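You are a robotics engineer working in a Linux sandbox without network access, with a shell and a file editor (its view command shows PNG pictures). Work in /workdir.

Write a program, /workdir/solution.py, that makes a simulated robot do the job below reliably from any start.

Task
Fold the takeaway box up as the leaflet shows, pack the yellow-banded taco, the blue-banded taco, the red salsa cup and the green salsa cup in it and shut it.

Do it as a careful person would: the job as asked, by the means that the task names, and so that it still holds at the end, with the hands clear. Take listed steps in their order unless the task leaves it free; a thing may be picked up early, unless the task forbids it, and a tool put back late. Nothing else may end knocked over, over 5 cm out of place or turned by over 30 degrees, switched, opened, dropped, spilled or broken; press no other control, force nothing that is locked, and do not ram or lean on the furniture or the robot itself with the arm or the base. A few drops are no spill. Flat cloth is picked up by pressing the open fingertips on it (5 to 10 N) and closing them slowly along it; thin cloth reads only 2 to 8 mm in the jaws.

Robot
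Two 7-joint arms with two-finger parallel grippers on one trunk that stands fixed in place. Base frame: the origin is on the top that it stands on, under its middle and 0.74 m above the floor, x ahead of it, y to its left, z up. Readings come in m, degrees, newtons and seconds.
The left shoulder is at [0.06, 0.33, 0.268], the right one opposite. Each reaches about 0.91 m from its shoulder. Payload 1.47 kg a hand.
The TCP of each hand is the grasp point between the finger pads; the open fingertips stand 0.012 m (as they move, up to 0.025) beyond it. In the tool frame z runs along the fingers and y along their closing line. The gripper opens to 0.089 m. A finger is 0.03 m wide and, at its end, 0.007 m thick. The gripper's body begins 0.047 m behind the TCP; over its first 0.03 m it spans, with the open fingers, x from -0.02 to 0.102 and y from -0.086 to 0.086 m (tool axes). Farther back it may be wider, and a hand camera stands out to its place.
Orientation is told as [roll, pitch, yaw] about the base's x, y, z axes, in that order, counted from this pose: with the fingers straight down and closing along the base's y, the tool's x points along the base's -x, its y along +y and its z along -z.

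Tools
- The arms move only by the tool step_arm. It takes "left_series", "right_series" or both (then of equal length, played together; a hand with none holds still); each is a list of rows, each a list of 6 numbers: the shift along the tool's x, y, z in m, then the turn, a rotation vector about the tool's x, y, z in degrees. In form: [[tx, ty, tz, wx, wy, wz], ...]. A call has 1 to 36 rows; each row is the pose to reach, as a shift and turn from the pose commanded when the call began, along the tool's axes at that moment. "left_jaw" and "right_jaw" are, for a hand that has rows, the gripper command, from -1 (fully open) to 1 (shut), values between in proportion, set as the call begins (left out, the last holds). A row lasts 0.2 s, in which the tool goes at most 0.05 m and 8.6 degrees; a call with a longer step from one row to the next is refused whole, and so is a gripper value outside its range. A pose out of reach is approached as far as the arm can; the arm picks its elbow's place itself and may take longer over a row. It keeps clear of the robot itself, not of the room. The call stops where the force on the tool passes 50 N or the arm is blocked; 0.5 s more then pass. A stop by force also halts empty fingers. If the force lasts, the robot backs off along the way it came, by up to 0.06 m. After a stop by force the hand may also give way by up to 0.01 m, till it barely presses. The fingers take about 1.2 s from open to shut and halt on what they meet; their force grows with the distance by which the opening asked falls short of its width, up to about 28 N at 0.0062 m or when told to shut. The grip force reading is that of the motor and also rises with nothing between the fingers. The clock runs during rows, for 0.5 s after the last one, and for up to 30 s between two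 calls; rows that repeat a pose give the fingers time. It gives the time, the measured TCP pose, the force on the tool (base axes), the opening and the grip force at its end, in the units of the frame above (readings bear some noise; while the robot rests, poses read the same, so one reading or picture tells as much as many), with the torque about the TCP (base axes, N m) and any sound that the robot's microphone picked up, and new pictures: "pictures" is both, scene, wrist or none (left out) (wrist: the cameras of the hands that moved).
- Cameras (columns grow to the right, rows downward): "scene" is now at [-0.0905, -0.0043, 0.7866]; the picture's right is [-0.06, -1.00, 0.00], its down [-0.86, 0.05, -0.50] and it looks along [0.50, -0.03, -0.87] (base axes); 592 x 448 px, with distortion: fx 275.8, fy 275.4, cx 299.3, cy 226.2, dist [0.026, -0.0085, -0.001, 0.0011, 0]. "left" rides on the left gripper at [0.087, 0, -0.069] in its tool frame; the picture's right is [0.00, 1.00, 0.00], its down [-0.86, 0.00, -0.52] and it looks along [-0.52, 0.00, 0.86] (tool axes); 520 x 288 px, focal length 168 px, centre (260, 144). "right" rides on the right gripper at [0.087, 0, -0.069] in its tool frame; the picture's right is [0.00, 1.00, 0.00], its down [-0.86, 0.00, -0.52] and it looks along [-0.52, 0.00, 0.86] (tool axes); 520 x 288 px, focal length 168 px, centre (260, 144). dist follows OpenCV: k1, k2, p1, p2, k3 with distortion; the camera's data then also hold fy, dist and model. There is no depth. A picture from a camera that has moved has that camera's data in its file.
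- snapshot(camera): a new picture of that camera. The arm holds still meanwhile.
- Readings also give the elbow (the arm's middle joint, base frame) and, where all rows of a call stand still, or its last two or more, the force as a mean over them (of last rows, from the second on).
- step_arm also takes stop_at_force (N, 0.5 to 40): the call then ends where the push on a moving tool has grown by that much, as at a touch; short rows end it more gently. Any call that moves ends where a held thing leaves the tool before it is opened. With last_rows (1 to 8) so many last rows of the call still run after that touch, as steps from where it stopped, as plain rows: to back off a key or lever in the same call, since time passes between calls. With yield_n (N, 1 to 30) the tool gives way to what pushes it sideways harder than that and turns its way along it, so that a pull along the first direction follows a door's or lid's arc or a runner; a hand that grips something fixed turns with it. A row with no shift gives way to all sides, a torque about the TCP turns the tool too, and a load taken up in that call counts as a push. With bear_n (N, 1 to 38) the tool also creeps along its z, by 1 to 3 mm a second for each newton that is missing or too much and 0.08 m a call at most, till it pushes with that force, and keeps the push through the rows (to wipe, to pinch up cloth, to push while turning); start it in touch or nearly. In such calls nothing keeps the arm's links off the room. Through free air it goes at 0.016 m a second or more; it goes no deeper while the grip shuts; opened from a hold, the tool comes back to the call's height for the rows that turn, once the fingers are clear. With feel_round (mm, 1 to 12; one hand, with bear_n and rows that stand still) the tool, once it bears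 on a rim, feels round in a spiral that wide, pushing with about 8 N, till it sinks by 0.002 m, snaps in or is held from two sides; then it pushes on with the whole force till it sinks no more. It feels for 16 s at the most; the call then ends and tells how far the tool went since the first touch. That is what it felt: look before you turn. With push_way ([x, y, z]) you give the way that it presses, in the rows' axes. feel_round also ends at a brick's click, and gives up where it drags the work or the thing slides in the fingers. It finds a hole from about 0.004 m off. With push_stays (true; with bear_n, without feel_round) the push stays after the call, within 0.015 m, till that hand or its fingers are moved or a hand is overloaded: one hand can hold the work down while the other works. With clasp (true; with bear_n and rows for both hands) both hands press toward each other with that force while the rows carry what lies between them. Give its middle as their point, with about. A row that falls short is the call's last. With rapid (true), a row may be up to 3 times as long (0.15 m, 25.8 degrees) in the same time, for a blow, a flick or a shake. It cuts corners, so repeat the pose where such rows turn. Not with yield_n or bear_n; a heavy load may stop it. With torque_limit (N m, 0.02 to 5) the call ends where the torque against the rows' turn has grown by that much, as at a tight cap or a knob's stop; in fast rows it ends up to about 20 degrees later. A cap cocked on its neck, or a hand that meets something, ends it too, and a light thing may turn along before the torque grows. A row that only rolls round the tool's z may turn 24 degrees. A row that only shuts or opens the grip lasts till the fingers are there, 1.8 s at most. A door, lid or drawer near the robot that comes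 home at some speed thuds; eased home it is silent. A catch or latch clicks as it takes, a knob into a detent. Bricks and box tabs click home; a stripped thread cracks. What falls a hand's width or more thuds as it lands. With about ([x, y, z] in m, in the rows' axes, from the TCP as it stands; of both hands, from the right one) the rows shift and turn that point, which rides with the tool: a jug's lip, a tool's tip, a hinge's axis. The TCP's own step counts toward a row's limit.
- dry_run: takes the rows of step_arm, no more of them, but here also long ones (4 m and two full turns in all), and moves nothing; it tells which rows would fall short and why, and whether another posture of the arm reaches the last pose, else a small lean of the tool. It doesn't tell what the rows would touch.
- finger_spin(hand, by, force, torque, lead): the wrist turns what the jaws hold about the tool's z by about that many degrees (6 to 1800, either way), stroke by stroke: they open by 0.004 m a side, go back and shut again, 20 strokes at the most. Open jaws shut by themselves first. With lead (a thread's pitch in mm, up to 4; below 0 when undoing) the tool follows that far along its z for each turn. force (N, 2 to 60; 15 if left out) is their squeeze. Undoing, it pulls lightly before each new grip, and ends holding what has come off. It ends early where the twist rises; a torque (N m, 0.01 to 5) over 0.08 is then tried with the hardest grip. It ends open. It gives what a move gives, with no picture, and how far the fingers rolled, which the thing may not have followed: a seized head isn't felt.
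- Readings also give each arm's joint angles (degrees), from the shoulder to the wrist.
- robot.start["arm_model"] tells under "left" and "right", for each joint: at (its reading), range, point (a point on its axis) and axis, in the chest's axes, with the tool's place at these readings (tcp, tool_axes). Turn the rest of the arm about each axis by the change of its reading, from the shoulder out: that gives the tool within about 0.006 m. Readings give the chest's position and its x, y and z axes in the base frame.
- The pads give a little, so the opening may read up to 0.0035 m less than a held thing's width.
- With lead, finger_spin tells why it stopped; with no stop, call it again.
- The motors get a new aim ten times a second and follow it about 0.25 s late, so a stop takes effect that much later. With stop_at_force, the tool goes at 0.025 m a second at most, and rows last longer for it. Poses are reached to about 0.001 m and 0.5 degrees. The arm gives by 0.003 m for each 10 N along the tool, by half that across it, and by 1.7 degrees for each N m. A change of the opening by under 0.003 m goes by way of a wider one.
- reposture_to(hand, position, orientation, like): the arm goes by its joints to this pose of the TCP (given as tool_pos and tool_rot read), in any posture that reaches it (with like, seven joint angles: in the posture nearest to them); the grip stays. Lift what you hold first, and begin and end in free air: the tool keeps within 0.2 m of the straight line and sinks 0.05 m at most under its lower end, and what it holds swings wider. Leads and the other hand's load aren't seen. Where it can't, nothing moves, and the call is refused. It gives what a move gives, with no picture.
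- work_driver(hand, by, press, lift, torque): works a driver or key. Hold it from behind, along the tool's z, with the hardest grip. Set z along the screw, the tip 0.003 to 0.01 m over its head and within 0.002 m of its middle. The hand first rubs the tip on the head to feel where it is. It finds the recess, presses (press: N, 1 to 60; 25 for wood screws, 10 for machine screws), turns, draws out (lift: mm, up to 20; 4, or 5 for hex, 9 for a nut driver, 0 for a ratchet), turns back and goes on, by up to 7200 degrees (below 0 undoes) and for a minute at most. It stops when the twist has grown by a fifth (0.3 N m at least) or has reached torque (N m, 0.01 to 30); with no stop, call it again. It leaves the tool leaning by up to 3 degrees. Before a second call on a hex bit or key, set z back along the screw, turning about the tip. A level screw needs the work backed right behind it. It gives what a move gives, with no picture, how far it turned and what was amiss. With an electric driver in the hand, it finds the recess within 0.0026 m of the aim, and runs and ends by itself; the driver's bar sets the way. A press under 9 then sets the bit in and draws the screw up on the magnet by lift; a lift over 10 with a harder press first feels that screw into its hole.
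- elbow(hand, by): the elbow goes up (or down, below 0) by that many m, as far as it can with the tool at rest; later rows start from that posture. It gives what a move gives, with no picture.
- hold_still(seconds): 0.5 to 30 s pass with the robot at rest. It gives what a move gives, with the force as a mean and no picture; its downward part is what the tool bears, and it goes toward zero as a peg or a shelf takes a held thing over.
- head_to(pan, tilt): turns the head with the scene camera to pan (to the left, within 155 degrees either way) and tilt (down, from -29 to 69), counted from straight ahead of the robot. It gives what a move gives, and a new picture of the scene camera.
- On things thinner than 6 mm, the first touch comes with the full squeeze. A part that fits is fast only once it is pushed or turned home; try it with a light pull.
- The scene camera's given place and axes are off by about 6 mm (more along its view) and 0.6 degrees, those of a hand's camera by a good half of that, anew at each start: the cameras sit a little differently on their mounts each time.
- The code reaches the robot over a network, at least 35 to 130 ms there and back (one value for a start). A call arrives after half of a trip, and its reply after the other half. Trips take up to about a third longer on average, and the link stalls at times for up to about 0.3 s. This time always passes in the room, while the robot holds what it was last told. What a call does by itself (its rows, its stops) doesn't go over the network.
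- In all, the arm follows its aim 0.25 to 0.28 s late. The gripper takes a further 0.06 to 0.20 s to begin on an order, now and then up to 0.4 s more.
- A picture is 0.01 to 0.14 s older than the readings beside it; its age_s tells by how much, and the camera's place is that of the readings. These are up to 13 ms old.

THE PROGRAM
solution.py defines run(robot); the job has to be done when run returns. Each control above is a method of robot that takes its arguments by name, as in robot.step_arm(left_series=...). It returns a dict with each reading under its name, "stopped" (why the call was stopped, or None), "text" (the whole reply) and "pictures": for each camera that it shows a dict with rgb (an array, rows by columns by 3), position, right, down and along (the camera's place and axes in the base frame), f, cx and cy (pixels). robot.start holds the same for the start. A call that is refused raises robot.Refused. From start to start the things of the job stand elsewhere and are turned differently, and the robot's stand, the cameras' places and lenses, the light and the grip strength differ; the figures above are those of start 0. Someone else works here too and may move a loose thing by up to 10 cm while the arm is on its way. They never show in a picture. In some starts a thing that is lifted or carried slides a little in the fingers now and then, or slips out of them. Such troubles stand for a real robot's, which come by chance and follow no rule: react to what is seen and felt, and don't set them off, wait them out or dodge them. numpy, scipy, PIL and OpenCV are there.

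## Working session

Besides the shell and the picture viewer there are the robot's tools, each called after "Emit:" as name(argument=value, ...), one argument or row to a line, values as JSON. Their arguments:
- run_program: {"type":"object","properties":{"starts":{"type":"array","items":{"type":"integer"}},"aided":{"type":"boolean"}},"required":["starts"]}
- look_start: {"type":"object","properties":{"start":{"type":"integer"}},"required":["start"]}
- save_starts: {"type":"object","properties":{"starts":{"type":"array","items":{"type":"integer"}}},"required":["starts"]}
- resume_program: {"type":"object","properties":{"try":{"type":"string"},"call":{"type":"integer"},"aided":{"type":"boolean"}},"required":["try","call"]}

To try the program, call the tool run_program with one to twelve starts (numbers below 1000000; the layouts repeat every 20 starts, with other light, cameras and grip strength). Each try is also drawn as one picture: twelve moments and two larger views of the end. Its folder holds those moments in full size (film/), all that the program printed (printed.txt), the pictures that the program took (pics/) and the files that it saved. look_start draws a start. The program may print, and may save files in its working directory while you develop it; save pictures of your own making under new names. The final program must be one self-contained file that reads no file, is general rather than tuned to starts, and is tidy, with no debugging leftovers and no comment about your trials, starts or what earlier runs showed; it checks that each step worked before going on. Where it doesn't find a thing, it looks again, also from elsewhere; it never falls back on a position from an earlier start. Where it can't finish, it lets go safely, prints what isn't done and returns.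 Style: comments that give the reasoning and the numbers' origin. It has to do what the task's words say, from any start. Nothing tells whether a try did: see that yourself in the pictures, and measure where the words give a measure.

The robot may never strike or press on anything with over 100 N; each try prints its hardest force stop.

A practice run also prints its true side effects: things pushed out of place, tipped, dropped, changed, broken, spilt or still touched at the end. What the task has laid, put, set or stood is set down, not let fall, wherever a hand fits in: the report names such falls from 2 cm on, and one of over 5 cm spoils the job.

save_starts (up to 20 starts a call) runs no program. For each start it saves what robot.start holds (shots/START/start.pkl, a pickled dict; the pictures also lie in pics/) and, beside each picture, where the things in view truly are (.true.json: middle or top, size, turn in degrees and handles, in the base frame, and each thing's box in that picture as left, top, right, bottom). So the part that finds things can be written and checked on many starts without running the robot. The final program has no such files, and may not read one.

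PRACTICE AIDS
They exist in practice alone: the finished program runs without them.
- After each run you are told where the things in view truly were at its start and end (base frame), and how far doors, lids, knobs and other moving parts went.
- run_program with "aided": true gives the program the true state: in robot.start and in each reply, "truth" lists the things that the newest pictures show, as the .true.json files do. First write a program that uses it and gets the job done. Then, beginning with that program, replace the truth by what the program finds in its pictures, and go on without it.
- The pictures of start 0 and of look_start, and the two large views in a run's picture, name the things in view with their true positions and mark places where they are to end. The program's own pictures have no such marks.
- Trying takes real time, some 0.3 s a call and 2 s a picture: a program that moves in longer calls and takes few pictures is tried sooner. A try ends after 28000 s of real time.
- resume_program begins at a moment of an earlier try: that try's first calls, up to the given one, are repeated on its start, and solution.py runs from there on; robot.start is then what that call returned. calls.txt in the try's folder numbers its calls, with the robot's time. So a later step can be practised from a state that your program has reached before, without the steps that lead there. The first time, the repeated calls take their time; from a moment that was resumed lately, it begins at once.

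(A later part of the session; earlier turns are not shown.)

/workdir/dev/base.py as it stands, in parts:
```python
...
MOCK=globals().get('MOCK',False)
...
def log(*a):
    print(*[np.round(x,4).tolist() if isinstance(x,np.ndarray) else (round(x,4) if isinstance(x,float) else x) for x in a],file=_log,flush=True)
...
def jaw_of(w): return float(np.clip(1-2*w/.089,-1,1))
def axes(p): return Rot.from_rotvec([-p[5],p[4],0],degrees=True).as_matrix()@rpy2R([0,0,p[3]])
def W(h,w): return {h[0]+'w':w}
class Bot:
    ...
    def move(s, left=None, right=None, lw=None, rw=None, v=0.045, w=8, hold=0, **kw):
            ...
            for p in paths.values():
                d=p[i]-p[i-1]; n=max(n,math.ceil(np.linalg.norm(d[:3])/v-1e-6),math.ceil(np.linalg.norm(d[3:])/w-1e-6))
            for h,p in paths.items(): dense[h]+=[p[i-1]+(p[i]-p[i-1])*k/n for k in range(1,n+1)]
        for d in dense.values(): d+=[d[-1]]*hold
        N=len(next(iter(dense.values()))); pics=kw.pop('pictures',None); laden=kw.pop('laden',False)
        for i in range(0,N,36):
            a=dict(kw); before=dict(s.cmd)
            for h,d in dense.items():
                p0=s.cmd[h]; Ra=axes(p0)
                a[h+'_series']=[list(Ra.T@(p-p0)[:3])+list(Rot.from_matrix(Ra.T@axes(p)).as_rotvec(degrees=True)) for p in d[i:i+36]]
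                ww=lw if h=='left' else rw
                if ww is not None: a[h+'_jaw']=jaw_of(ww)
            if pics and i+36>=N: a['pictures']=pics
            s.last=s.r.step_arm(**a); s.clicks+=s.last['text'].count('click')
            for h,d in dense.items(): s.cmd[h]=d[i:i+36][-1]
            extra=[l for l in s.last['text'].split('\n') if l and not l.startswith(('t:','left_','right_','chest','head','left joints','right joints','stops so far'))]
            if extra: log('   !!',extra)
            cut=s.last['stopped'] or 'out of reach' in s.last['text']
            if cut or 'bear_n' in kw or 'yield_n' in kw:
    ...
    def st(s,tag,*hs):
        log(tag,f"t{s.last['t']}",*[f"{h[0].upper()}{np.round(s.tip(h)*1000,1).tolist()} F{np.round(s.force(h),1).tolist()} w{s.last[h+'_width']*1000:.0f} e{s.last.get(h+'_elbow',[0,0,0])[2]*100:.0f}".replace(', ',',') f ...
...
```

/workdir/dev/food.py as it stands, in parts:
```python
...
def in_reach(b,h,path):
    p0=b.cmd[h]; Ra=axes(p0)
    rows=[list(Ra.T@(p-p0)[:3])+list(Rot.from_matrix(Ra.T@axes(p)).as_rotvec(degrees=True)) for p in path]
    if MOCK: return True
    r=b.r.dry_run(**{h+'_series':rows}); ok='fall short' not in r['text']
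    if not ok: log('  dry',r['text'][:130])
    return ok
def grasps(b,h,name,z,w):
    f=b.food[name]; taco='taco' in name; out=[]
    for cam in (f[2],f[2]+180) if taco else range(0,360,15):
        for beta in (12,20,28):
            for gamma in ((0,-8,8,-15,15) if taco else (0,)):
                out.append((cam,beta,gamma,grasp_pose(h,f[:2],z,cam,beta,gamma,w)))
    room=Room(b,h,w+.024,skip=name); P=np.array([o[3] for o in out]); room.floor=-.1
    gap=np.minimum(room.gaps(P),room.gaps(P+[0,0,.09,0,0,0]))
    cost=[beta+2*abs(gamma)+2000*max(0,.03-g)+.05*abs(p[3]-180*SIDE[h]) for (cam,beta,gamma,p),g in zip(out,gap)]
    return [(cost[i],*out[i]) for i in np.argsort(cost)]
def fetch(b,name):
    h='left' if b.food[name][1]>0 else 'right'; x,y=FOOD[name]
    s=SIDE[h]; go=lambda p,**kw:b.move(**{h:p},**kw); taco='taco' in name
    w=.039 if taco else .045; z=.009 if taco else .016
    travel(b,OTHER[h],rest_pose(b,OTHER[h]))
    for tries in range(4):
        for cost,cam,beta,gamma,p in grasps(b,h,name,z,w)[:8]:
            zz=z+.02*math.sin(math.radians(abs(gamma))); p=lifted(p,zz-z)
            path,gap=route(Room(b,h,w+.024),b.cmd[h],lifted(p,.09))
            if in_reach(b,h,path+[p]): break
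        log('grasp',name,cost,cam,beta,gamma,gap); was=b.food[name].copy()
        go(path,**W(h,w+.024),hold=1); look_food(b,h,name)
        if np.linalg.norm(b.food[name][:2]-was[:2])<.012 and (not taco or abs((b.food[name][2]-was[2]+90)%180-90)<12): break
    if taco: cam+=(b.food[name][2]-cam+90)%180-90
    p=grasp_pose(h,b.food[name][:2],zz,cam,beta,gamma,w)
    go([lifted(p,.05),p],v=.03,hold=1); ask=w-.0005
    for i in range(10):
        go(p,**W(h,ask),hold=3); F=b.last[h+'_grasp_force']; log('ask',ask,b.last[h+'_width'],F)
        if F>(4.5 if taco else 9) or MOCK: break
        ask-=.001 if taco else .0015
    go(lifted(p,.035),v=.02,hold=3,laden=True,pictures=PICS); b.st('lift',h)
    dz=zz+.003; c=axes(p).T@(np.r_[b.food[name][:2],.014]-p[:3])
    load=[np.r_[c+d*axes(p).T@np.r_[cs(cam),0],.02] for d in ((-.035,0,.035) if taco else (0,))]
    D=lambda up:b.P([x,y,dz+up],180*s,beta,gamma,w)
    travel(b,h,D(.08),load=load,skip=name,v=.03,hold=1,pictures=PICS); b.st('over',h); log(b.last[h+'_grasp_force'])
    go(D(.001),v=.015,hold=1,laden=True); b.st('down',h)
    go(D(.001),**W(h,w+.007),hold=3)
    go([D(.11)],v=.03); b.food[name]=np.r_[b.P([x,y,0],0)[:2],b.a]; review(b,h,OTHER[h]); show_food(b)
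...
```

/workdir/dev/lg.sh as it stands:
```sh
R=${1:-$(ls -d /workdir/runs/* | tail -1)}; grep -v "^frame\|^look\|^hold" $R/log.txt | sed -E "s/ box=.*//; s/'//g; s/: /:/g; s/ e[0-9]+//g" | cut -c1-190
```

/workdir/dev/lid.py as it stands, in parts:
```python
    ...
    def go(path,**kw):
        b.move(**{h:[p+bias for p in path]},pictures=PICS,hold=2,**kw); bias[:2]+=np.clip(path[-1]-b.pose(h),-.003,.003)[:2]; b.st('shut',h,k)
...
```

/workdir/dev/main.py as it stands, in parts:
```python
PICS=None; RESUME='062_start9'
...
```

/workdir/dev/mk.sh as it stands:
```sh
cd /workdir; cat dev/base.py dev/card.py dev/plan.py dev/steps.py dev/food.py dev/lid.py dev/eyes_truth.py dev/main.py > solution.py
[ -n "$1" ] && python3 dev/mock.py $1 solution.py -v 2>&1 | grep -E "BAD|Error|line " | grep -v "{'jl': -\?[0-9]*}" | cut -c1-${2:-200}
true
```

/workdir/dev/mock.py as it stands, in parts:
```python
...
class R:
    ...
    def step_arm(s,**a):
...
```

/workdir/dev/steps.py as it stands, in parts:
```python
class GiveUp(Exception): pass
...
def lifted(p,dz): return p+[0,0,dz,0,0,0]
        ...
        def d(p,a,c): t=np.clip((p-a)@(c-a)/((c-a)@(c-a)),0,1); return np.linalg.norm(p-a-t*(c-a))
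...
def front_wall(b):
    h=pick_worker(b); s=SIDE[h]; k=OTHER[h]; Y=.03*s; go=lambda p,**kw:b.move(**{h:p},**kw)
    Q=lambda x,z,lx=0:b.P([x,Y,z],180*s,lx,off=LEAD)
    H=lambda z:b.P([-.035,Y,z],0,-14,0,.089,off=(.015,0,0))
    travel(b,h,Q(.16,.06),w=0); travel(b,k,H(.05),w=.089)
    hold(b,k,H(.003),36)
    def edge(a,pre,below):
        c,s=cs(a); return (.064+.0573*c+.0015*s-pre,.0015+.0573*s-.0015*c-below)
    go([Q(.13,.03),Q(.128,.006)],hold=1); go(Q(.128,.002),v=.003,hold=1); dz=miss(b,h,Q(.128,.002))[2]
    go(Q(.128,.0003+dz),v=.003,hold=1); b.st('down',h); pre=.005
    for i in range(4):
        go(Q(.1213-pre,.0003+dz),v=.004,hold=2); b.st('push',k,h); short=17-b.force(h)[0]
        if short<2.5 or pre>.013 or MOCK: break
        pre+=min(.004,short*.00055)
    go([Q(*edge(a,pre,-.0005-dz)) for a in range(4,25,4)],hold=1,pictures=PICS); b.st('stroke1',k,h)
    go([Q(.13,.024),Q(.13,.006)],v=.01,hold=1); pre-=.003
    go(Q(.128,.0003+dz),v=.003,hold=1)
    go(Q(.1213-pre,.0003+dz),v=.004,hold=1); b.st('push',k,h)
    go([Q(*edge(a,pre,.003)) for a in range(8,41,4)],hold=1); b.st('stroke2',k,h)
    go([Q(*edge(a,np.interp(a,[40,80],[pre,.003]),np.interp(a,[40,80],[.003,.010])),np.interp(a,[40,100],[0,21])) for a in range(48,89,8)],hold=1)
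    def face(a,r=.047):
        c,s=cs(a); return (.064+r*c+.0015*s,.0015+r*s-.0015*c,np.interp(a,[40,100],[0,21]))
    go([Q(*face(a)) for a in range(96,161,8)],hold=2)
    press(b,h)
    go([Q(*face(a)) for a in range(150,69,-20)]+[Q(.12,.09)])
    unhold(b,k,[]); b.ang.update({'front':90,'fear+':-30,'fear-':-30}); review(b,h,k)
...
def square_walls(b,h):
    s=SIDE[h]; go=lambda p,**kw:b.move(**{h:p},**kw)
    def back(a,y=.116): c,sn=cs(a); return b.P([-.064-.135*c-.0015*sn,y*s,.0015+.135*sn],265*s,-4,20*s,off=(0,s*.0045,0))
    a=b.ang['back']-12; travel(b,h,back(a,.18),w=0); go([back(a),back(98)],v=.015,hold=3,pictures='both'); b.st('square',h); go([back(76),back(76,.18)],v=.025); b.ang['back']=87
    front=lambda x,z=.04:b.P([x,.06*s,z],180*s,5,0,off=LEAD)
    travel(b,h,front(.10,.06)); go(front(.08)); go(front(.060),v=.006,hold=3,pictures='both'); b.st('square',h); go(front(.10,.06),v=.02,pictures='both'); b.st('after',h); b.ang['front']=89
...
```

View /tmp/m.png

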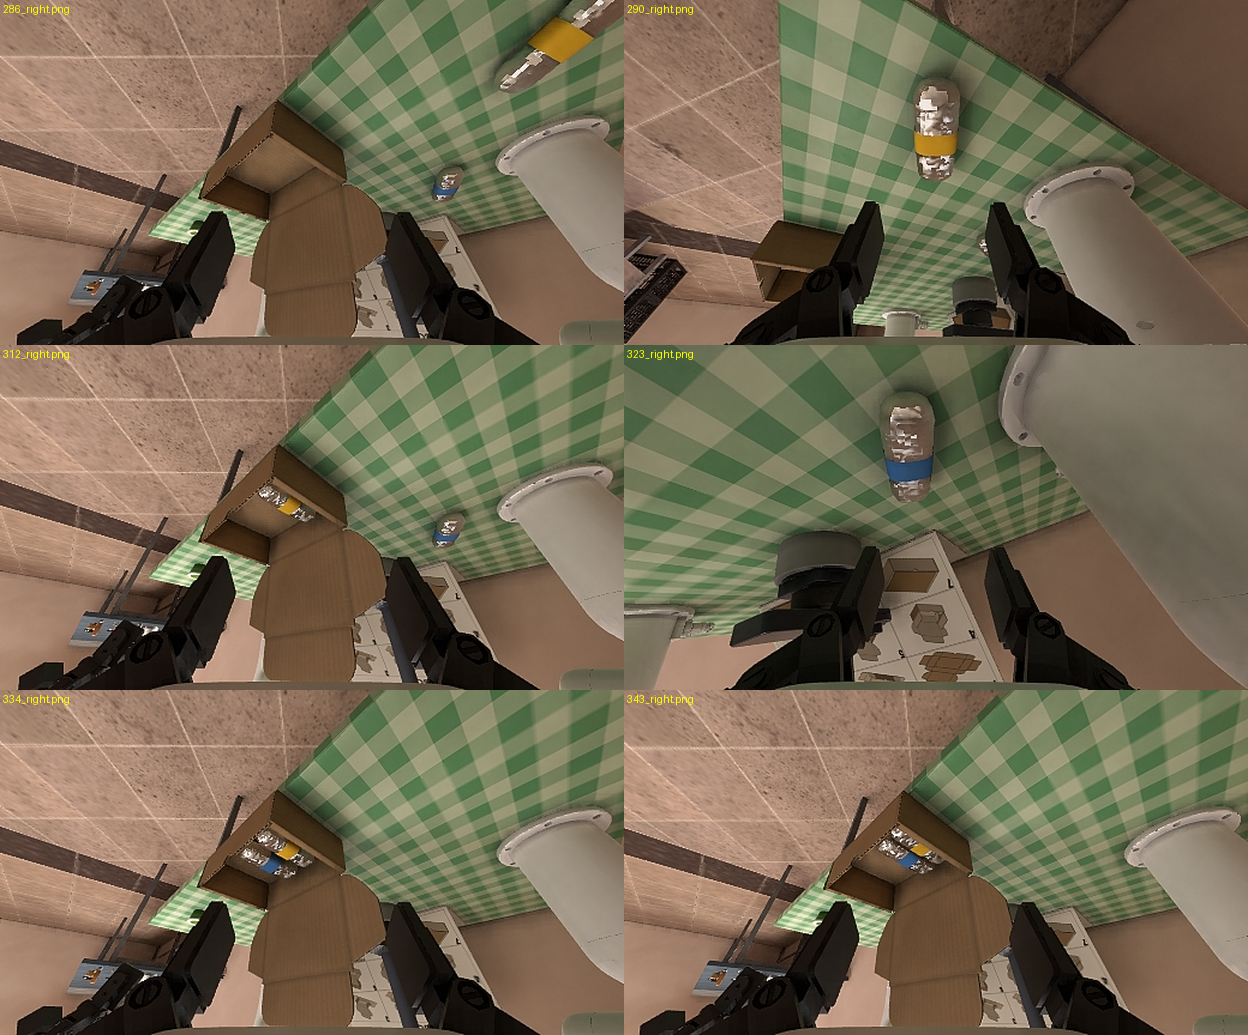

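```bash
cd /workdir && cat dev/base.py > solution.py && cat >> solution.py <<'E'
def run(robot):
    b=Bot(robot); h='right'
    def ask(w,n=4):
        r=robot.step_arm(right_series=[[0]*6]*n,right_jaw=jaw_of(w))
        log(w,r['t'],r['right_width'],r['right_grasp_force'],r['stopped'],r['right_force'])
    for w in (.046,.042,.046,.040,.046,.0385,.046,.037,.046,.036,.046,.037,.046,.035,.046,.037,.046,.034,.046,.037,.063,.037,.063,.037,.046,.033,.046,.037): ask(w)
E
```

```text
(no output)
```

Emit:
resume_program(
  try="064_start9",
  call=251,
)

```text
start 9: the program ran to its end; ended at 596 s after 28 calls; force stops 0; side effects: none; picture: runs/065_start9/film.png
truly, at the start (base frame, m): takeaway box middle [0.252, 0.03, 0.002], turned 53.0 degrees; yellow-banded taco middle [0.269, -0.341, 0.014], turned 116.0 degrees; takeaway box inside top [0.248, 0.032, 0.003], turned 53.0 degrees; blue-banded taco middle [0.076, -0.187, 0.014], turned 151.0 degrees; red salsa cup middle [0.239, 0.415, 0.015], turned 137.0 degrees; green salsa cup middle [0.327, 0.348, 0.015], turned 154.0 degrees; takeaway box front wall middle [0.326, -0.026, 0.002], turned to 0.0 degrees (shut 90.0, open 0.0); takeaway box right front ear middle [0.399, 0.074, 0.002], turned to -0.0 degrees (shut 90.0, open 0.0); takeaway box right inner wall middle [0.367, 0.183, 0.002], turned to 0.0 degrees (shut 90.0, open 0.0); takeaway box left front ear middle [0.251, -0.124, 0.002], turned to -0.0 degrees (shut 90.0, open 0.0); takeaway box right wall top middle [0.348, 0.158, 0.002], turned to 0.0 degrees (shut 90.0, open 0.0); takeaway box right outer wall middle [0.328, 0.132, 0.002], turned to 0.0 degrees (shut 90.0, open 0.0); takeaway box right back ear middle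 [0.252, 0.184, 0.002], turned to 0.0 degrees (shut 90.0, open 0.0); takeaway box right lid wing middle [0.168, 0.228, 0.002], turned to 0.0 degrees (shut 90.0, open 0.0); takeaway box left outer wall middle [0.175, -0.072, 0.002], turned to 0.0 degrees (shut 90.0, open 0.0); takeaway box left wall top middle [0.156, -0.098, 0.002], turned to 0.0 degrees (shut 90.0, open 0.0)
truly, at the end (base frame, m): takeaway box middle [0.346, -0.002, 0.002], turned 90.0 degrees; yellow-banded taco middle [0.268, -0.341, 0.014], turned 116.0 degrees; takeaway box inside top [0.342, -0.002, 0.003], turned 90.0 degrees; blue-banded taco middle [0.076, -0.187, 0.014], turned 151.0 degrees; green salsa cup middle [0.327, 0.348, 0.015], turned 154.0 degrees; takeaway box right lid wing middle [0.275, 0.106, 0.123], turned to 0.1 degrees (shut 90.0, open 0.0); takeaway box right wall top middle [0.346, 0.094, 0.06], turned to 90.5 degrees (shut 90.0, open 0.0); takeaway box right front ear middle [0.381, 0.094, 0.029], turned to 89.6 degrees (shut 90.0, open 0.0); takeaway box right outer wall middle [0.346, 0.097, 0.031], turned to 89.5 degrees (shut 90.0, open 0.0); takeaway box right inner wall middle [0.346, 0.09, 0.031], turned to 88.8 degrees (shut 90.0, open 0.0); takeaway box right back ear middle [0.309, 0.093, 0.031], turned to 89.5 degrees (shut 90.0, open 0.0); takeaway box left back ear middle [0.309, -0.097, 0.031], turned to 89.5 degrees (shut 90.0, open 0.0); takeaway box left lid wing middle [0.276, -0.11, 0.123], turned to 1.2 degrees (shut 90.0, open 0.0); takeaway box left outer wall middle [0.347, -0.1, 0.031], turned to 89.5 degrees (shut 90.0, open 0.0); takeaway box left inner wall middle [0.347, -0.093, 0.031], turned to 93.2 degrees (shut 90.0, open 0.0); takeaway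 box tuck flap middle [0.271, -0.002, 0.209], turned to 0.0 degrees (shut 90.0, open 0.0)
truly, parts that move: takeaway box front wall turns from 90 (shut) to 0 (open) degrees: 0 at the start, 0 to 92.1 on the way, 91.1 at the end; takeaway box right front ear turns from 90 (shut) to 0 (open) degrees: -0 at the start, -0 to 90.7 on the way, 89.6 at the end; takeaway box right inner wall turns from 90 (shut) to 0 (open) degrees: 0 at the start, 0 to 109.7 on the way, 88.8 at the end; takeaway box left front ear turns from 90 (shut) to 0 (open) degrees: -0 at the start, -0 to 90 on the way, 89.6 at the end; takeaway box right wall top turns from 90 (shut) to 0 (open) degrees: 0 at the start, 0 to 98.2 on the way, 90.5 at the end; takeaway box right outer wall turns from 90 (shut) to 0 (open) degrees: 0 at the start, 0 to 90.4 on the way, 89.5 at the end; takeaway box right back ear turns from 90 (shut) to 0 (open) degrees: 0 at the start, 0 to 90 on the way, 89.5 at the end; takeaway box right lid wing turns from 90 (shut) to 0 (open) degrees: 0 at the start, 0 to 0.1 on the way, 0.1 at the end
```

```bash
cd /workdir && sh dev/lg.sh | grep -v "^0.046"
```

```text
0.042 549.7 0.042 0.1 None [-0.4, 0.0, 0.5]
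0.04 552.9 0.0401 0.0 None [-0.9, 0.6, -0.4]
0.0385 556.0 0.0392 0.5 None [0.2, 0.2, 0.0]
0.037 559.2 0.0379 5.2 None [0.9, 0.4, 0.6]
0.036 562.5 0.0376 7.4 None [0.7, 0.6, 0.4]
0.037 565.9 0.0383 4.3 None [0.3, 0.0, -0.1]
0.035 569.3 0.0373 11.8 None [0.7, -0.1, -0.5]
0.037 573.4 0.0379 3.9 None [-0.5, 0.4, -0.6]
0.034 577.1 0.0367 13.9 None [0.1, -0.1, 0.4]
0.037 580.7 0.038 0.2 stopped in row 4 (right hand):the held thing left the tool; the commanded pose is now the measured one [-0.2, 0.2, 0.0]
0.063 582.7 0.0634 0.1 None [-0.6, 0.0, -0.8]
0.037 584.7 0.0373 0.2 None [-0.5, -0.5, -0.3]
0.063 586.6 0.0632 0.0 None [-0.5, -0.9, -0.5]
0.037 588.9 0.0372 0.1 None [0.2, -0.7, -0.3]
0.033 592.5 0.0351 9.4 None [-0.6, 0.4, -0.6]
0.037 596.0 0.0367 0.1 None [0.8, 0.7, 0.8]
```

```bash
cd /workdir && cat dev/base.py > solution.py && cat >> solution.py <<'E'
def run(robot):
    b=Bot(robot); h='right'
    def ask(w,n=4):
        r=robot.step_arm(right_series=[[0]*6]*n,right_jaw=jaw_of(w))
        log(w,r['t'],r['right_width'],r['right_grasp_force'],r['stopped'],r['right_force'])
    for w in (.0385,.0375,.046,.037,.046,.0385,.0375,.046,.037,.038,.037,.038,.037,.046,.037): ask(w)
E
```

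```text
(no output)
```

Emit:
resume_program(
  try="064_start9",
  call=251,
)

```text
start 9: the program ran to its end; ended at 570 s after 15 calls; force stops 0; side effects: none; picture: runs/066_start9/film.png
truly, at the start (base frame, m): takeaway box middle [0.252, 0.03, 0.002], turned 53.0 degrees; yellow-banded taco middle [0.269, -0.341, 0.014], turned 116.0 degrees; takeaway box inside top [0.248, 0.032, 0.003], turned 53.0 degrees; blue-banded taco middle [0.076, -0.187, 0.014], turned 151.0 degrees; red salsa cup middle [0.239, 0.415, 0.015], turned 137.0 degrees; green salsa cup middle [0.327, 0.348, 0.015], turned 154.0 degrees; takeaway box front wall middle [0.326, -0.026, 0.002], turned to 0.0 degrees (shut 90.0, open 0.0); takeaway box right front ear middle [0.399, 0.074, 0.002], turned to -0.0 degrees (shut 90.0, open 0.0); takeaway box right inner wall middle [0.367, 0.183, 0.002], turned to 0.0 degrees (shut 90.0, open 0.0); takeaway box left front ear middle [0.251, -0.124, 0.002], turned to -0.0 degrees (shut 90.0, open 0.0); takeaway box right wall top middle [0.348, 0.158, 0.002], turned to 0.0 degrees (shut 90.0, open 0.0); takeaway box right outer wall middle [0.328, 0.132, 0.002], turned to 0.0 degrees (shut 90.0, open 0.0); takeaway box right back ear middle [0.252, 0.184, 0.002], turned to 0.0 degrees (shut 90.0, open 0.0); takeaway box right lid wing middle [0.168, 0.228, 0.002], turned to 0.0 degrees (shut 90.0, open 0.0); takeaway box left outer wall middle [0.175, -0.072, 0.002], turned to 0.0 degrees (shut 90.0, open 0.0); takeaway box left wall top middle [0.156, -0.098, 0.002], turned to 0.0 degrees (shut 90.0, open 0.0)
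truly, at the end (base frame, m): takeaway box middle [0.346, -0.002, 0.002], turned 90.0 degrees; yellow-banded taco middle [0.268, -0.341, 0.014], turned 116.0 degrees; takeaway box inside top [0.342, -0.002, 0.003], turned 90.0 degrees; blue-banded taco middle [0.076, -0.187, 0.014], turned 151.0 degrees; red salsa cup middle [0.239, 0.415, 0.015], turned 137.0 degrees; green salsa cup middle [0.327, 0.348, 0.015], turned 154.0 degrees; takeaway box right lid wing middle [0.275, 0.106, 0.123], turned to 0.1 degrees (shut 90.0, open 0.0); takeaway box right wall top middle [0.346, 0.094, 0.06], turned to 90.5 degrees (shut 90.0, open 0.0); takeaway box right outer wall middle [0.346, 0.097, 0.031], turned to 89.5 degrees (shut 90.0, open 0.0); takeaway box left lid wing middle [0.276, -0.11, 0.123], turned to 1.2 degrees (shut 90.0, open 0.0); takeaway box left outer wall middle [0.347, -0.1, 0.031], turned to 89.5 degrees (shut 90.0, open 0.0); takeaway box left wall top middle [0.347, -0.097, 0.06], turned to 86.0 degrees (shut 90.0, open 0.0); takeaway box left inner wall middle [0.347, -0.093, 0.031], turned to 93.2 degrees (shut 90.0, open 0.0); takeaway box tuck flap middle [0.271, -0.002, 0.209], turned to 0.0 degrees (shut 90.0, open 0.0); takeaway box lid middle [0.275, -0.002, 0.122], turned to 0.9 degrees (shut 90.0, open 0.0); takeaway box front wall middle [0.41, -0.001, 0.03], turned to 91.1 degrees (shut 90.0, open 0.0)
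truly, parts that move: takeaway box front wall turns from 90 (shut) to 0 (open) degrees: 0 at the start, 0 to 91.1 on the way, 91.1 at the end; takeaway box right front ear turns from 90 (shut) to 0 (open) degrees: -0 at the start, -0 to -0 on the way, -0 at the end; takeaway box right inner wall turns from 90 (shut) to 0 (open) degrees: 0 at the start, 0 to 88.8 on the way, 88.8 at the end; takeaway box left front ear turns from 90 (shut) to 0 (open) degrees: -0 at the start, -0 to -0 on the way, -0 at the end; takeaway box right wall top turns from 90 (shut) to 0 (open) degrees: 0 at the start, 0 to 90.5 on the way, 90.5 at the end; takeaway box right outer wall turns from 90 (shut) to 0 (open) degrees: 0 at the start, 0 to 89.5 on the way, 89.5 at the end; takeaway box right back ear turns from 90 (shut) to 0 (open) degrees: 0 at the start, 0 to 0 on the way, 0 at the end; takeaway box right lid wing turns from 90 (shut) to 0 (open) degrees: 0 at the start, 0 to 0.1 on the way, 0.1 at the end
```

```bash
cd /workdir && sh dev/lg.sh | grep -v "^0.046"; grep -n "ask" runs/052_start9/solution.py | cut -c1-200
```

```text
0.0385 548.3 0.0392 0.0 None [-0.4, 0.2, 0.2]
0.0375 550.0 0.0376 0.1 stopped in row 4 (right hand):the held thing left the tool; the commanded pose is now the measured one [-0.4, 0.0, 0.5]
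0.037 553.2 0.0369 0.2 None [-0.9, 0.6, -0.4]
0.0385 556.7 0.0392 0.1 None [0.1, 0.2, -0.1]
0.0375 558.1 0.0376 0.1 None [-0.5, -0.2, -0.1]
0.037 561.5 0.0369 0.1 None [-0.1, 0.0, 1.0]
0.038 562.9 0.0376 0.0 None [0.8, 0.6, 0.2]
0.037 564.3 0.0376 0.0 None [-1.0, 0.1, 0.0]
0.038 565.6 0.0376 0.0 None [-0.1, 0.3, 0.0]
0.037 567.0 0.0376 0.1 None [-0.3, 0.0, 0.0]
0.037 570.2 0.0366 0.1 None [-0.1, -0.2, -0.5]
407:    go(p,v=.03,hold=1); ask=w+.002
409:        go(p,**W(h,ask),hold=3); log('ask',ask,b.last[h+'_width'],b.last[h+'_grasp_force'])
411:        ask-=.001
```

```bash
cd /workdir && python3 - <<'E'
s=open('dev/base.py').read()
s=s.replace("def W(h,w):",'''def rows_for(start,path):
    R=axes(start); rows=[]; last=np.zeros(3)
    for p in path:
        turn=Rot.from_matrix(R.T@axes(p)).as_rotvec(degrees=True); other=turn*(1-360/max(np.linalg.norm(turn),1e-9))
        last=min(turn,other,key=lambda t:np.linalg.norm(t-last)); rows.append([*R.T@(p-start)[:3],*last])
    return rows
def W(h,w):''')
old=s[s.index("                p0=s.cmd[h]; Ra=axes(p0)"):s.index("                ww=lw if")]
s=s.replace(old,"                a[h+'_series']=rows_for(s.cmd[h],d[i:i+36])\n")
open('dev/base.py','w').write(s)
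s=open('dev/food.py').read()
old=s[s.index("    p0=b.cmd[h]; Ra=axes(p0)"):s.index("    if MOCK: return True")]
s=s.replace(old,"    rows=rows_for(b.cmd[h],path)\n")
old=s[s.index("    go([lifted(p,.05),p],v=.03,hold=1); ask=w-.0005"):s.index("    dz=zz+.003;")]
s=s.replace(old,'''    go([lifted(p,.05),p],v=.03,hold=1); ask=w-.0012; want=7 if taco else 14
    for i in range(8):
        go(p,**W(h,ask),hold=4,laden=True); F=b.last[h+'_grasp_force']; log('ask',ask,b.last[h+'_width'],F)
        if F>want-2 or MOCK:
            go(lifted(p,.012),v=.006,hold=3,laden=True); F=b.last[h+'_grasp_force']; b.st('lift',h); log(F)
            if F>want-3 or MOCK: break
            go(p,v=.006,laden=True)
        go(p,**W(h,w+.009),hold=2); ask-=min((want-F)/3500,.0015 if taco else .003)
    go(lifted(p,.03),v=.015,laden=True)
''')
s=s.replace("cost=[beta+2*abs(gamma)","cost=[beta+3*abs(gamma)")
open('dev/food.py','w').write(s)
s=open('dev/steps.py').read()
s=s.replace("pictures='both'","pictures=PICS")
open('dev/steps.py','w').write(s)
E
sh dev/mk.sh
```

```text
(no output)
```

Emit:
run_program(
  starts=[0,6,8,17],
  aided=true,
)

```text
start 0: the program ran to its end; ended at 962 s after 412 calls; force stops 1, the hardest at 50 N; side effects: none; picture: runs/067_start0/film.png
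truly, at the start (base frame, m): takeaway box middle [0.277, 0.038, 0.002], turned 80.0 degrees; yellow-banded taco middle [0.093, -0.197, 0.014], turned 5.0 degrees; takeaway box inside top [0.273, 0.039, 0.003], turned 80.0 degrees; blue-banded taco middle [0.212, -0.279, 0.014], turned 111.0 degrees; red salsa cup middle [0.233, 0.344, 0.015], turned 48.0 degrees; green salsa cup middle [0.306, 0.318, 0.015], turned -81.0 degrees; takeaway box right inner wall middle [0.31, 0.227, 0.002], turned to 0.0 degrees (shut 90.0, open 0.0); takeaway box right wall top middle [0.305, 0.196, 0.002], turned to 0.0 degrees (shut 90.0, open 0.0); takeaway box left front ear middle [0.345, -0.099, 0.002], turned to -0.0 degrees (shut 90.0, open 0.0); takeaway box front wall middle [0.368, 0.022, 0.002], turned to 0.0 degrees (shut 90.0, open 0.0); takeaway box right front ear middle [0.389, 0.144, 0.002], turned to -0.0 degrees (shut 90.0, open 0.0); takeaway box right outer wall middle [0.299, 0.164, 0.002], turned to 0.0 degrees (shut 90.0, open 0.0); takeaway box right back ear middle [0.208, 0.176, 0.002], turned to 0.0 degrees (shut 90.0, open 0.0); takeaway box left outer wall middle [0.254, -0.087, 0.002], turned to 0.0 degrees (shut 90.0, open 0.0); takeaway box left wall top middle [0.248, -0.119, 0.002], turned to 0.0 degrees (shut 90.0, open 0.0); takeaway box left inner wall middle [0.243, -0.15, 0.002], turned to 0.0 degrees (shut 90.0, open 0.0)
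truly, at the end (base frame, m): takeaway box right wall top middle [0.351, 0.099, 0.06], turned to 86.4 degrees (shut 90.0, open 0.0); takeaway box left wall top middle [0.345, -0.091, 0.06], turned to 86.8 degrees (shut 90.0, open 0.0); takeaway box right outer wall middle [0.351, 0.103, 0.031], turned to 89.5 degrees (shut 90.0, open 0.0); takeaway box right lid wing middle [0.351, 0.089, 0.036], turned to 95.7 degrees (shut 90.0, open 0.0); takeaway box right inner wall middle [0.351, 0.095, 0.031], turned to 92.9 degrees (shut 90.0, open 0.0); takeaway box left lid wing middle [0.346, -0.081, 0.036], turned to 95.3 degrees (shut 90.0, open 0.0); takeaway box left outer wall middle [0.345, -0.094, 0.031], turned to 89.5 degrees (shut 90.0, open 0.0); takeaway box left inner wall middle [0.345, -0.087, 0.031], turned to 92.5 degrees (shut 90.0, open 0.0); takeaway box lid middle [0.348, 0.004, 0.057], turned to 90.8 degrees (shut 90.0, open 0.0); takeaway box front wall middle [0.412, 0.002, 0.03], turned to 89.0 degrees (shut 90.0, open 0.0); takeaway box back wall middle [0.285, 0.006, 0.031], turned to 91.3 degrees (shut 90.0, open 0.0)
truly, parts that move: takeaway box right inner wall turns from 90 (shut) to 0 (open) degrees: 0 at the start, 0 to 109.2 on the way, 92.9 at the end; takeaway box right wall top turns from 90 (shut) to 0 (open) degrees: 0 at the start, 0 to 98 on the way, 86.4 at the end; takeaway box left front ear turns from 90 (shut) to 0 (open) degrees: -0 at the start, -54.7 to 151.6 on the way, 89.6 at the end; takeaway box front wall turns from 90 (shut) to 0 (open) degrees: 0 at the start, 0 to 153.6 on the way, 89 at the end; takeaway box right front ear turns from 90 (shut) to 0 (open) degrees: -0 at the start, -54.7 to 150.8 on the way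, 89.6 at the end; takeaway box right outer wall turns from 90 (shut) to 0 (open) degrees: 0 at the start, -0.1 to 90.4 on the way, 89.5 at the end; takeaway box right back ear turns from 90 (shut) to 0 (open) degrees: 0 at the start, -24.5 to 143.7 on the way, 89.5 at the end; takeaway box left outer wall turns from 90 (shut) to 0 (open) degrees: 0 at the start, 0 to 90.4 on the way, 89.5 at the end

start 6: the program ran to its end; ended at 221 s after 102 calls; force stops 0; side effects: none; picture: runs/067_start6/film.png
truly, at the start (base frame, m): takeaway box middle [0.182, -0.067, 0.002], turned 120.0 degrees; yellow-banded taco middle [0.23, -0.381, 0.014], turned -167.0 degrees; takeaway box inside top [0.178, -0.069, 0.003], turned 120.0 degrees; blue-banded taco middle [0.112, -0.494, 0.014], turned -22.0 degrees; red salsa cup middle [0.284, 0.193, 0.015], turned 54.0 degrees; green salsa cup middle [0.2, 0.218, 0.015], turned 139.0 degrees; takeaway box left front ear middle [0.323, -0.128, 0.002], turned to -0.0 degrees (shut 90.0, open 0.0); takeaway box front wall middle [0.262, -0.02, 0.002], turned to 0.0 degrees (shut 90.0, open 0.0); takeaway box left outer wall middle [0.246, -0.177, 0.002], turned to 0.0 degrees (shut 90.0, open 0.0); takeaway box left wall top middle [0.262, -0.205, 0.002], turned to 0.0 degrees (shut 90.0, open 0.0); takeaway box left inner wall middle [0.278, -0.233, 0.002], turned to 0.0 degrees (shut 90.0, open 0.0); takeaway box right front ear middle [0.199, 0.086, 0.002], turned to -0.0 degrees (shut 90.0, open 0.0)
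truly, at the end (base frame, m): takeaway box middle [0.337, -0.087, 0.022], turned 91.0 degrees; yellow-banded taco middle [0.23, -0.381, 0.014], turned -167.0 degrees; takeaway box inside top [0.333, -0.087, 0.022], turned 91.0 degrees; blue-banded taco middle [0.112, -0.494, 0.014], turned -22.0 degrees; red salsa cup middle [0.284, 0.193, 0.015], turned 54.0 degrees; green salsa cup middle [0.2, 0.218, 0.015], turned 139.0 degrees; takeaway box right front ear middle [0.41, 0.031, 0.072], turned to -38.2 degrees (shut 90.0, open 0.0); takeaway box left front ear middle [0.413, -0.204, 0.072], turned to -38.2 degrees (shut 90.0, open 0.0); takeaway box right wall top middle [0.335, 0.073, 0.023], turned to -0.0 degrees (shut 90.0, open 0.0); takeaway box left wall top middle [0.339, -0.247, 0.022], turned to -0.0 degrees (shut 90.0, open 0.0); takeaway box right outer wall middle [0.336, 0.04, 0.022], turned to 0.9 degrees (shut 90.0, open 0.0); takeaway box left outer wall middle [0.339, -0.215, 0.022], turned to 0.5 degrees (shut 90.0, open 0.0); takeaway box left inner wall middle [0.34, -0.279, 0.023], turned to -0.0 degrees (shut 90.0, open 0.0); takeaway box right inner wall middle [0.335, 0.105, 0.023], turned to -0.0 degrees (shut 90.0, open 0.0); takeaway box front wall middle [0.394, -0.086, 0.07], turned to 80.8 degrees (shut 90.0, open 0.0); takeaway box left back ear middle [0.25, -0.212, 0.003], turned to 0.3 degrees (shut 90.0, open 0.0)
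truly, parts that move: takeaway box left front ear turns from 90 (shut) to 0 (open) degrees: -0 at the start, -68.2 to -0 on the way, -38.2 at the end; takeaway box front wall turns from 90 (shut) to 0 (open) degrees: 0 at the start, 0 to 157.7 on the way, 80.8 at the end; takeaway box left outer wall turns from 90 (shut) to 0 (open) degrees: 0 at the start, 0 to 0.6 on the way, 0.5 at the end; takeaway box left wall top turns from 90 (shut) to 0 (open) degrees: 0 at the start, 0 to 0 on the way, -0 at the end; takeaway box left inner wall turns from 90 (shut) to 0 (open) degrees: 0 at the start, 0 to 0 on the way, -0 at the end; takeaway box right front ear turns from 90 (shut) to 0 (open) degrees: -0 at the start, -68.2 to -0 on the way, -38.2 at the end; takeaway box right inner wall turns from 90 (shut) to 0 (open) degrees: 0 at the start, 0 to 0 on the way, -0 at the end; takeaway box right wall top turns from 90 (shut) to 0 (open) degrees: 0 at the start, 0 to 0 on the way, -0 at the end
gave up back crease

start 8: the program ran to its end; ended at 935 s after 393 calls; force stops 2, the hardest at 70 N; side effects: none; picture: runs/067_start8/film.png
truly, at the start (base frame, m): takeaway box middle [0.259, 0.098, 0.002], turned 115.0 degrees; yellow-banded taco middle [0.043, -0.164, 0.014], turned 147.0 degrees; takeaway box inside top [0.255, 0.097, 0.003], turned 115.0 degrees; blue-banded taco middle [0.303, -0.311, 0.014], turned -159.0 degrees; red salsa cup middle [0.329, 0.368, 0.015], turned 52.0 degrees; takeaway box left front ear middle [0.394, 0.025, 0.002], turned to -0.0 degrees (shut 90.0, open 0.0); takeaway box left inner wall middle [0.339, -0.075, 0.002], turned to 0.0 degrees (shut 90.0, open 0.0); takeaway box left wall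 top middle [0.326, -0.047, 0.002], turned to 0.0 degrees (shut 90.0, open 0.0); takeaway box left outer wall middle [0.312, -0.017, 0.002], turned to 0.0 degrees (shut 90.0, open 0.0); takeaway box front wall middle [0.343, 0.137, 0.002], turned to 0.0 degrees (shut 90.0, open 0.0); takeaway box left back ear middle [0.227, -0.052, 0.002], turned to 0.0 degrees (shut 90.0, open 0.0); takeaway box right front ear middle [0.29, 0.249, 0.002], turned to -0.0 degrees (shut 90.0, open 0.0); takeaway box back wall middle [0.174, 0.059, 0.002], turned to -0.0 degrees (shut 90.0, open 0.0); takeaway box left lid wing middle [0.135, -0.078, 0.002], turned to 0.0 degrees (shut 90.0, open 0.0); takeaway box right inner wall middle [0.178, 0.272, 0.002], turned to 0.0 degrees (shut 90.0, open 0.0); takeaway box right wall top middle [0.191, 0.243, 0.002], turned to 0.0 degrees (shut 90.0, open 0.0)
truly, at the end (base frame, m): takeaway box middle [0.34, -0.002, 0.002], turned 90.0 degrees; yellow-banded taco middle [0.337, -0.06, 0.017], turned 0.0 degrees; takeaway box inside top [0.336, -0.002, 0.003], turned 90.0 degrees; blue-banded taco middle [0.335, -0.021, 0.017], turned 180.0 degrees; red salsa cup middle [0.309, 0.043, 0.018], turned 51.0 degrees; green salsa cup middle [0.364, 0.04, 0.018], turned -117.0 degrees; takeaway box left lid wing middle [0.338, -0.087, 0.09], turned to 93.9 degrees (shut 90.0, open 0.0); takeaway box right lid wing middle [0.337, 0.083, 0.09], turned to 97.6 degrees (shut 90.0, open 0.0); takeaway box left wall top middle [0.34, -0.097, 0.059], turned to 91.4 degrees (shut 90.0, open 0.0); takeaway box right wall top middle [0.34, 0.094, 0.059], turned to 91.8 degrees (shut 90.0, open 0.0); takeaway box tuck flap middle [0.389, -0.001, 0.14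], turned to 63.7 degrees (shut 90.0, open 0.0); takeaway box left outer wall middle [0.34, -0.1, 0.031], turned to 89.5 degrees (shut 90.0, open 0.0); takeaway box right outer wall middle [0.34, 0.097, 0.031], turned to 89.5 degrees (shut 90.0, open 0.0); takeaway box left inner wall middle [0.34, -0.093, 0.031], turned to 87.8 degrees (shut 90.0, open 0.0); takeaway box right inner wall middle [0.34, 0.09, 0.031], turned to 87.5 degrees (shut 90.0, open 0.0); takeaway box lid middle [0.321, -0.002, 0.104], turned to 43.4 degrees (shut 90.0, open 0.0)
truly, parts that move: takeaway box left front ear turns from 90 (shut) to 0 (open) degrees: -0 at the start, -58.1 to 149.5 on the way, 89.6 at the end; takeaway box left inner wall turns from 90 (shut) to 0 (open) degrees: 0 at the start, 0 to 109.6 on the way, 87.8 at the end; takeaway box left wall top turns from 90 (shut) to 0 (open) degrees: 0 at the start, 0 to 97.9 on the way, 91.4 at the end; takeaway box left outer wall turns from 90 (shut) to 0 (open) degrees: 0 at the start, 0 to 90.5 on the way, 89.5 at the end; takeaway box front wall turns from 90 (shut) to 0 (open) degrees: 0 at the start, 0 to 154.6 on the way, 88.3 at the end; takeaway box left back ear turns from 90 (shut) to 0 (open) degrees: 0 at the start, -25.3 to 143.4 on the way, 89.5 at the end; takeaway box right front ear turns from 90 (shut) to 0 (open) degrees: -0 at the start, -58.1 to 150.7 on the way, 89.6 at the end; takeaway box back wall turns from 90 (shut) to 0 (open) degrees: -0 at the start, -0 to 146.6 on the way, 91.3 at the end
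gave up shut

start 17: the program ran to its end; ended at 898 s after 393 calls; force stops 0; side effects: none; picture: runs/067_start17/film.png
truly, at the start (base frame, m): takeaway box middle [0.251, 0.046, 0.002], turned 106.0 degrees; yellow-banded taco middle [0.274, -0.207, 0.014], turned -153.0 degrees; takeaway box inside top [0.247, 0.044, 0.003], turned 106.0 degrees; blue-banded taco middle [0.325, -0.338, 0.014], turned -36.0 degrees; red salsa cup middle [0.304, 0.354, 0.015], turned 84.0 degrees; green salsa cup middle [0.215, 0.402, 0.015], turned 51.0 degrees; takeaway box left front ear middle [0.374, -0.047, 0.002], turned to -0.0 degrees (shut 90.0, open 0.0); takeaway box left inner wall middle [0.305, -0.138, 0.002], turned to 0.0 degrees (shut 90.0, open 0.0); takeaway box right front ear middle [0.305, 0.19, 0.002], turned to -0.0 degrees (shut 90.0, open 0.0); takeaway box left wall top middle [0.296, -0.108, 0.002], turned to 0.0 degrees (shut 90.0, open 0.0); takeaway box left outer wall middle [0.287, -0.077, 0.002], turned to 0.0 degrees (shut 90.0, open 0.0); takeaway box front wall middle [0.34, 0.072, 0.002], turned to 0.0 degrees (shut 90.0, open 0.0); takeaway box left back ear middle [0.198, -0.099, 0.002], turned to 0.0 degrees (shut 90.0, open 0.0); takeaway box right wall top middle [0.206, 0.199, 0.002], turned to 0.0 degrees (shut 90.0, open 0.0); takeaway box right inner wall middle [0.198, 0.23, 0.002], turned to 0.0 degrees (shut 90.0, open 0.0); takeaway box right outer wall middle [0.215, 0.168, 0.002], turned to 0.0 degrees (shut 90.0, open 0.0)
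truly, at the end (base frame, m): takeaway box middle [0.336, 0.081, 0.002], turned 90.0 degrees; yellow-banded taco middle [0.334, 0.022, 0.017], turned 179.0 degrees; blue-banded taco middle [0.333, 0.062, 0.017], turned 0.0 degrees; red salsa cup middle [0.307, 0.124, 0.018], turned 83.0 degrees; green salsa cup middle [0.36, 0.124, 0.018], turned 51.0 degrees; takeaway box right lid wing middle [0.338, 0.167, 0.078], turned to 93.2 degrees (shut 90.0, open 0.0); takeaway box left lid wing middle [0.338, -0.004, 0.078], turned to 96.0 degrees (shut 90.0, open 0.0); takeaway box right wall top middle [0.336, 0.176, 0.06], turned to 88.6 degrees (shut 90.0, open 0.0); takeaway box left wall top middle [0.336, -0.014, 0.06], turned to 86.8 degrees (shut 90.0, open 0.0); takeaway box tuck flap middle [0.401, 0.081, 0.123], turned to 46.9 degrees (shut 90.0, open 0.0); takeaway box right outer wall middle [0.336, 0.18, 0.031], turned to 89.5 degrees (shut 90.0, open 0.0); takeaway box left outer wall middle [0.336, -0.017, 0.031], turned to 89.5 degrees (shut 90.0, open 0.0); takeaway box lid middle [0.325, 0.081, 0.094], turned to 54.8 degrees (shut 90.0, open 0.0); takeaway box front wall middle [0.399, 0.081, 0.03], turned to 91.3 degrees (shut 90.0, open 0.0); takeaway box back wall middle [0.272, 0.081, 0.031], turned to 91.3 degrees (shut 90.0, open 0.0)
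truly, parts that move: takeaway box left front ear turns from 90 (shut) to 0 (open) degrees: -0 at the start, -56.9 to 150.5 on the way, 89.6 at the end; takeaway box left inner wall turns from 90 (shut) to 0 (open) degrees: 0 at the start, 0 to 109.4 on the way, 92.5 at the end; takeaway box right front ear turns from 90 (shut) to 0 (open) degrees: -0 at the start, -56.9 to 151.6 on the way, 89.6 at the end; takeaway box left wall top turns from 90 (shut) to 0 (open) degrees: 0 at the start, 0 to 98.1 on the way, 86.8 at the end; takeaway box left outer wall turns from 90 (shut) to 0 (open) degrees: 0 at the start, 0 to 90.4 on the way, 89.5 at the end; takeaway box front wall turns from 90 (shut) to 0 (open) degrees: 0 at the start, 0 to 154.2 on the way, 91.3 at the end; takeaway box left back ear turns from 90 (shut) to 0 (open) degrees: 0 at the start, -21.5 to 143.4 on the way, 89.5 at the end; takeaway box right wall top turns from 90 (shut) to 0 (open) degrees: 0 at the start, 0 to 98.1 on the way, 88.6 at the end
gave up shut
```

```bash
cd /workdir; for R in $(ls -d runs/* | tail -4); do echo $R; grep "====\|GIVE\|DONE\|tight\|dry\|!!\|clicks" $R/log.txt | grep -v "left the tool\|click, click" | cut -c1-110 | tr '\n' ';' | sed 's/==== //g'; echo; done
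```

```text
runs/067_start0
front wall 0;back crease 0;carry 0;wall top 0;wall top 0;back wall 0;ears 0;carry 0;ears 0;side 0;clicks 2;side 0;clicks 2;carry 0;yellow-banded taco 0;blue-banded taco 0;red salsa cup 0;red salsa cup 1;green salsa cup 0;wing 0;wing 0;tuck 0;shut 0;   !! ['stopped in row 4 (left hand): the force on the tool passed its limit at 50 N (the readings are from af;DONE;
runs/067_start17
front wall 0;back crease 0;carry 0;wall top 0;wall top 0;back wall 0;ears 0;carry 0;ears 0;side 0;clicks 2;side 0;clicks 2;carry 0;yellow-banded taco 0;blue-banded taco 0;red salsa cup 0;green salsa cup 0;wing 0;wing 0;tuck 0;shut 0;GIVE UP shut;
runs/067_start6
front wall 0;back crease 0;carry 0;back crease 1;back crease 2;GIVE UP back crease;
runs/067_start8
front wall 0;back crease 0;carry 0;wall top 0;   !! ['stopped in row 6 (right hand): the force on the tool passed its limit at 70 N (the readings are from a;wall top 0;carry 0;back wall 0;ears 0;ears 0;side 0;clicks 2;side 0;   !! ['stopped in row 7 (left hand): the force on the tool passed its limit at 54 N (the readings are from af;clicks 2;carry 0;yellow-banded taco 0;blue-banded taco 0;red salsa cup 0;green salsa cup 0;wing 0;wing 0;tuck 0;shut 0;GIVE UP shut;
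```

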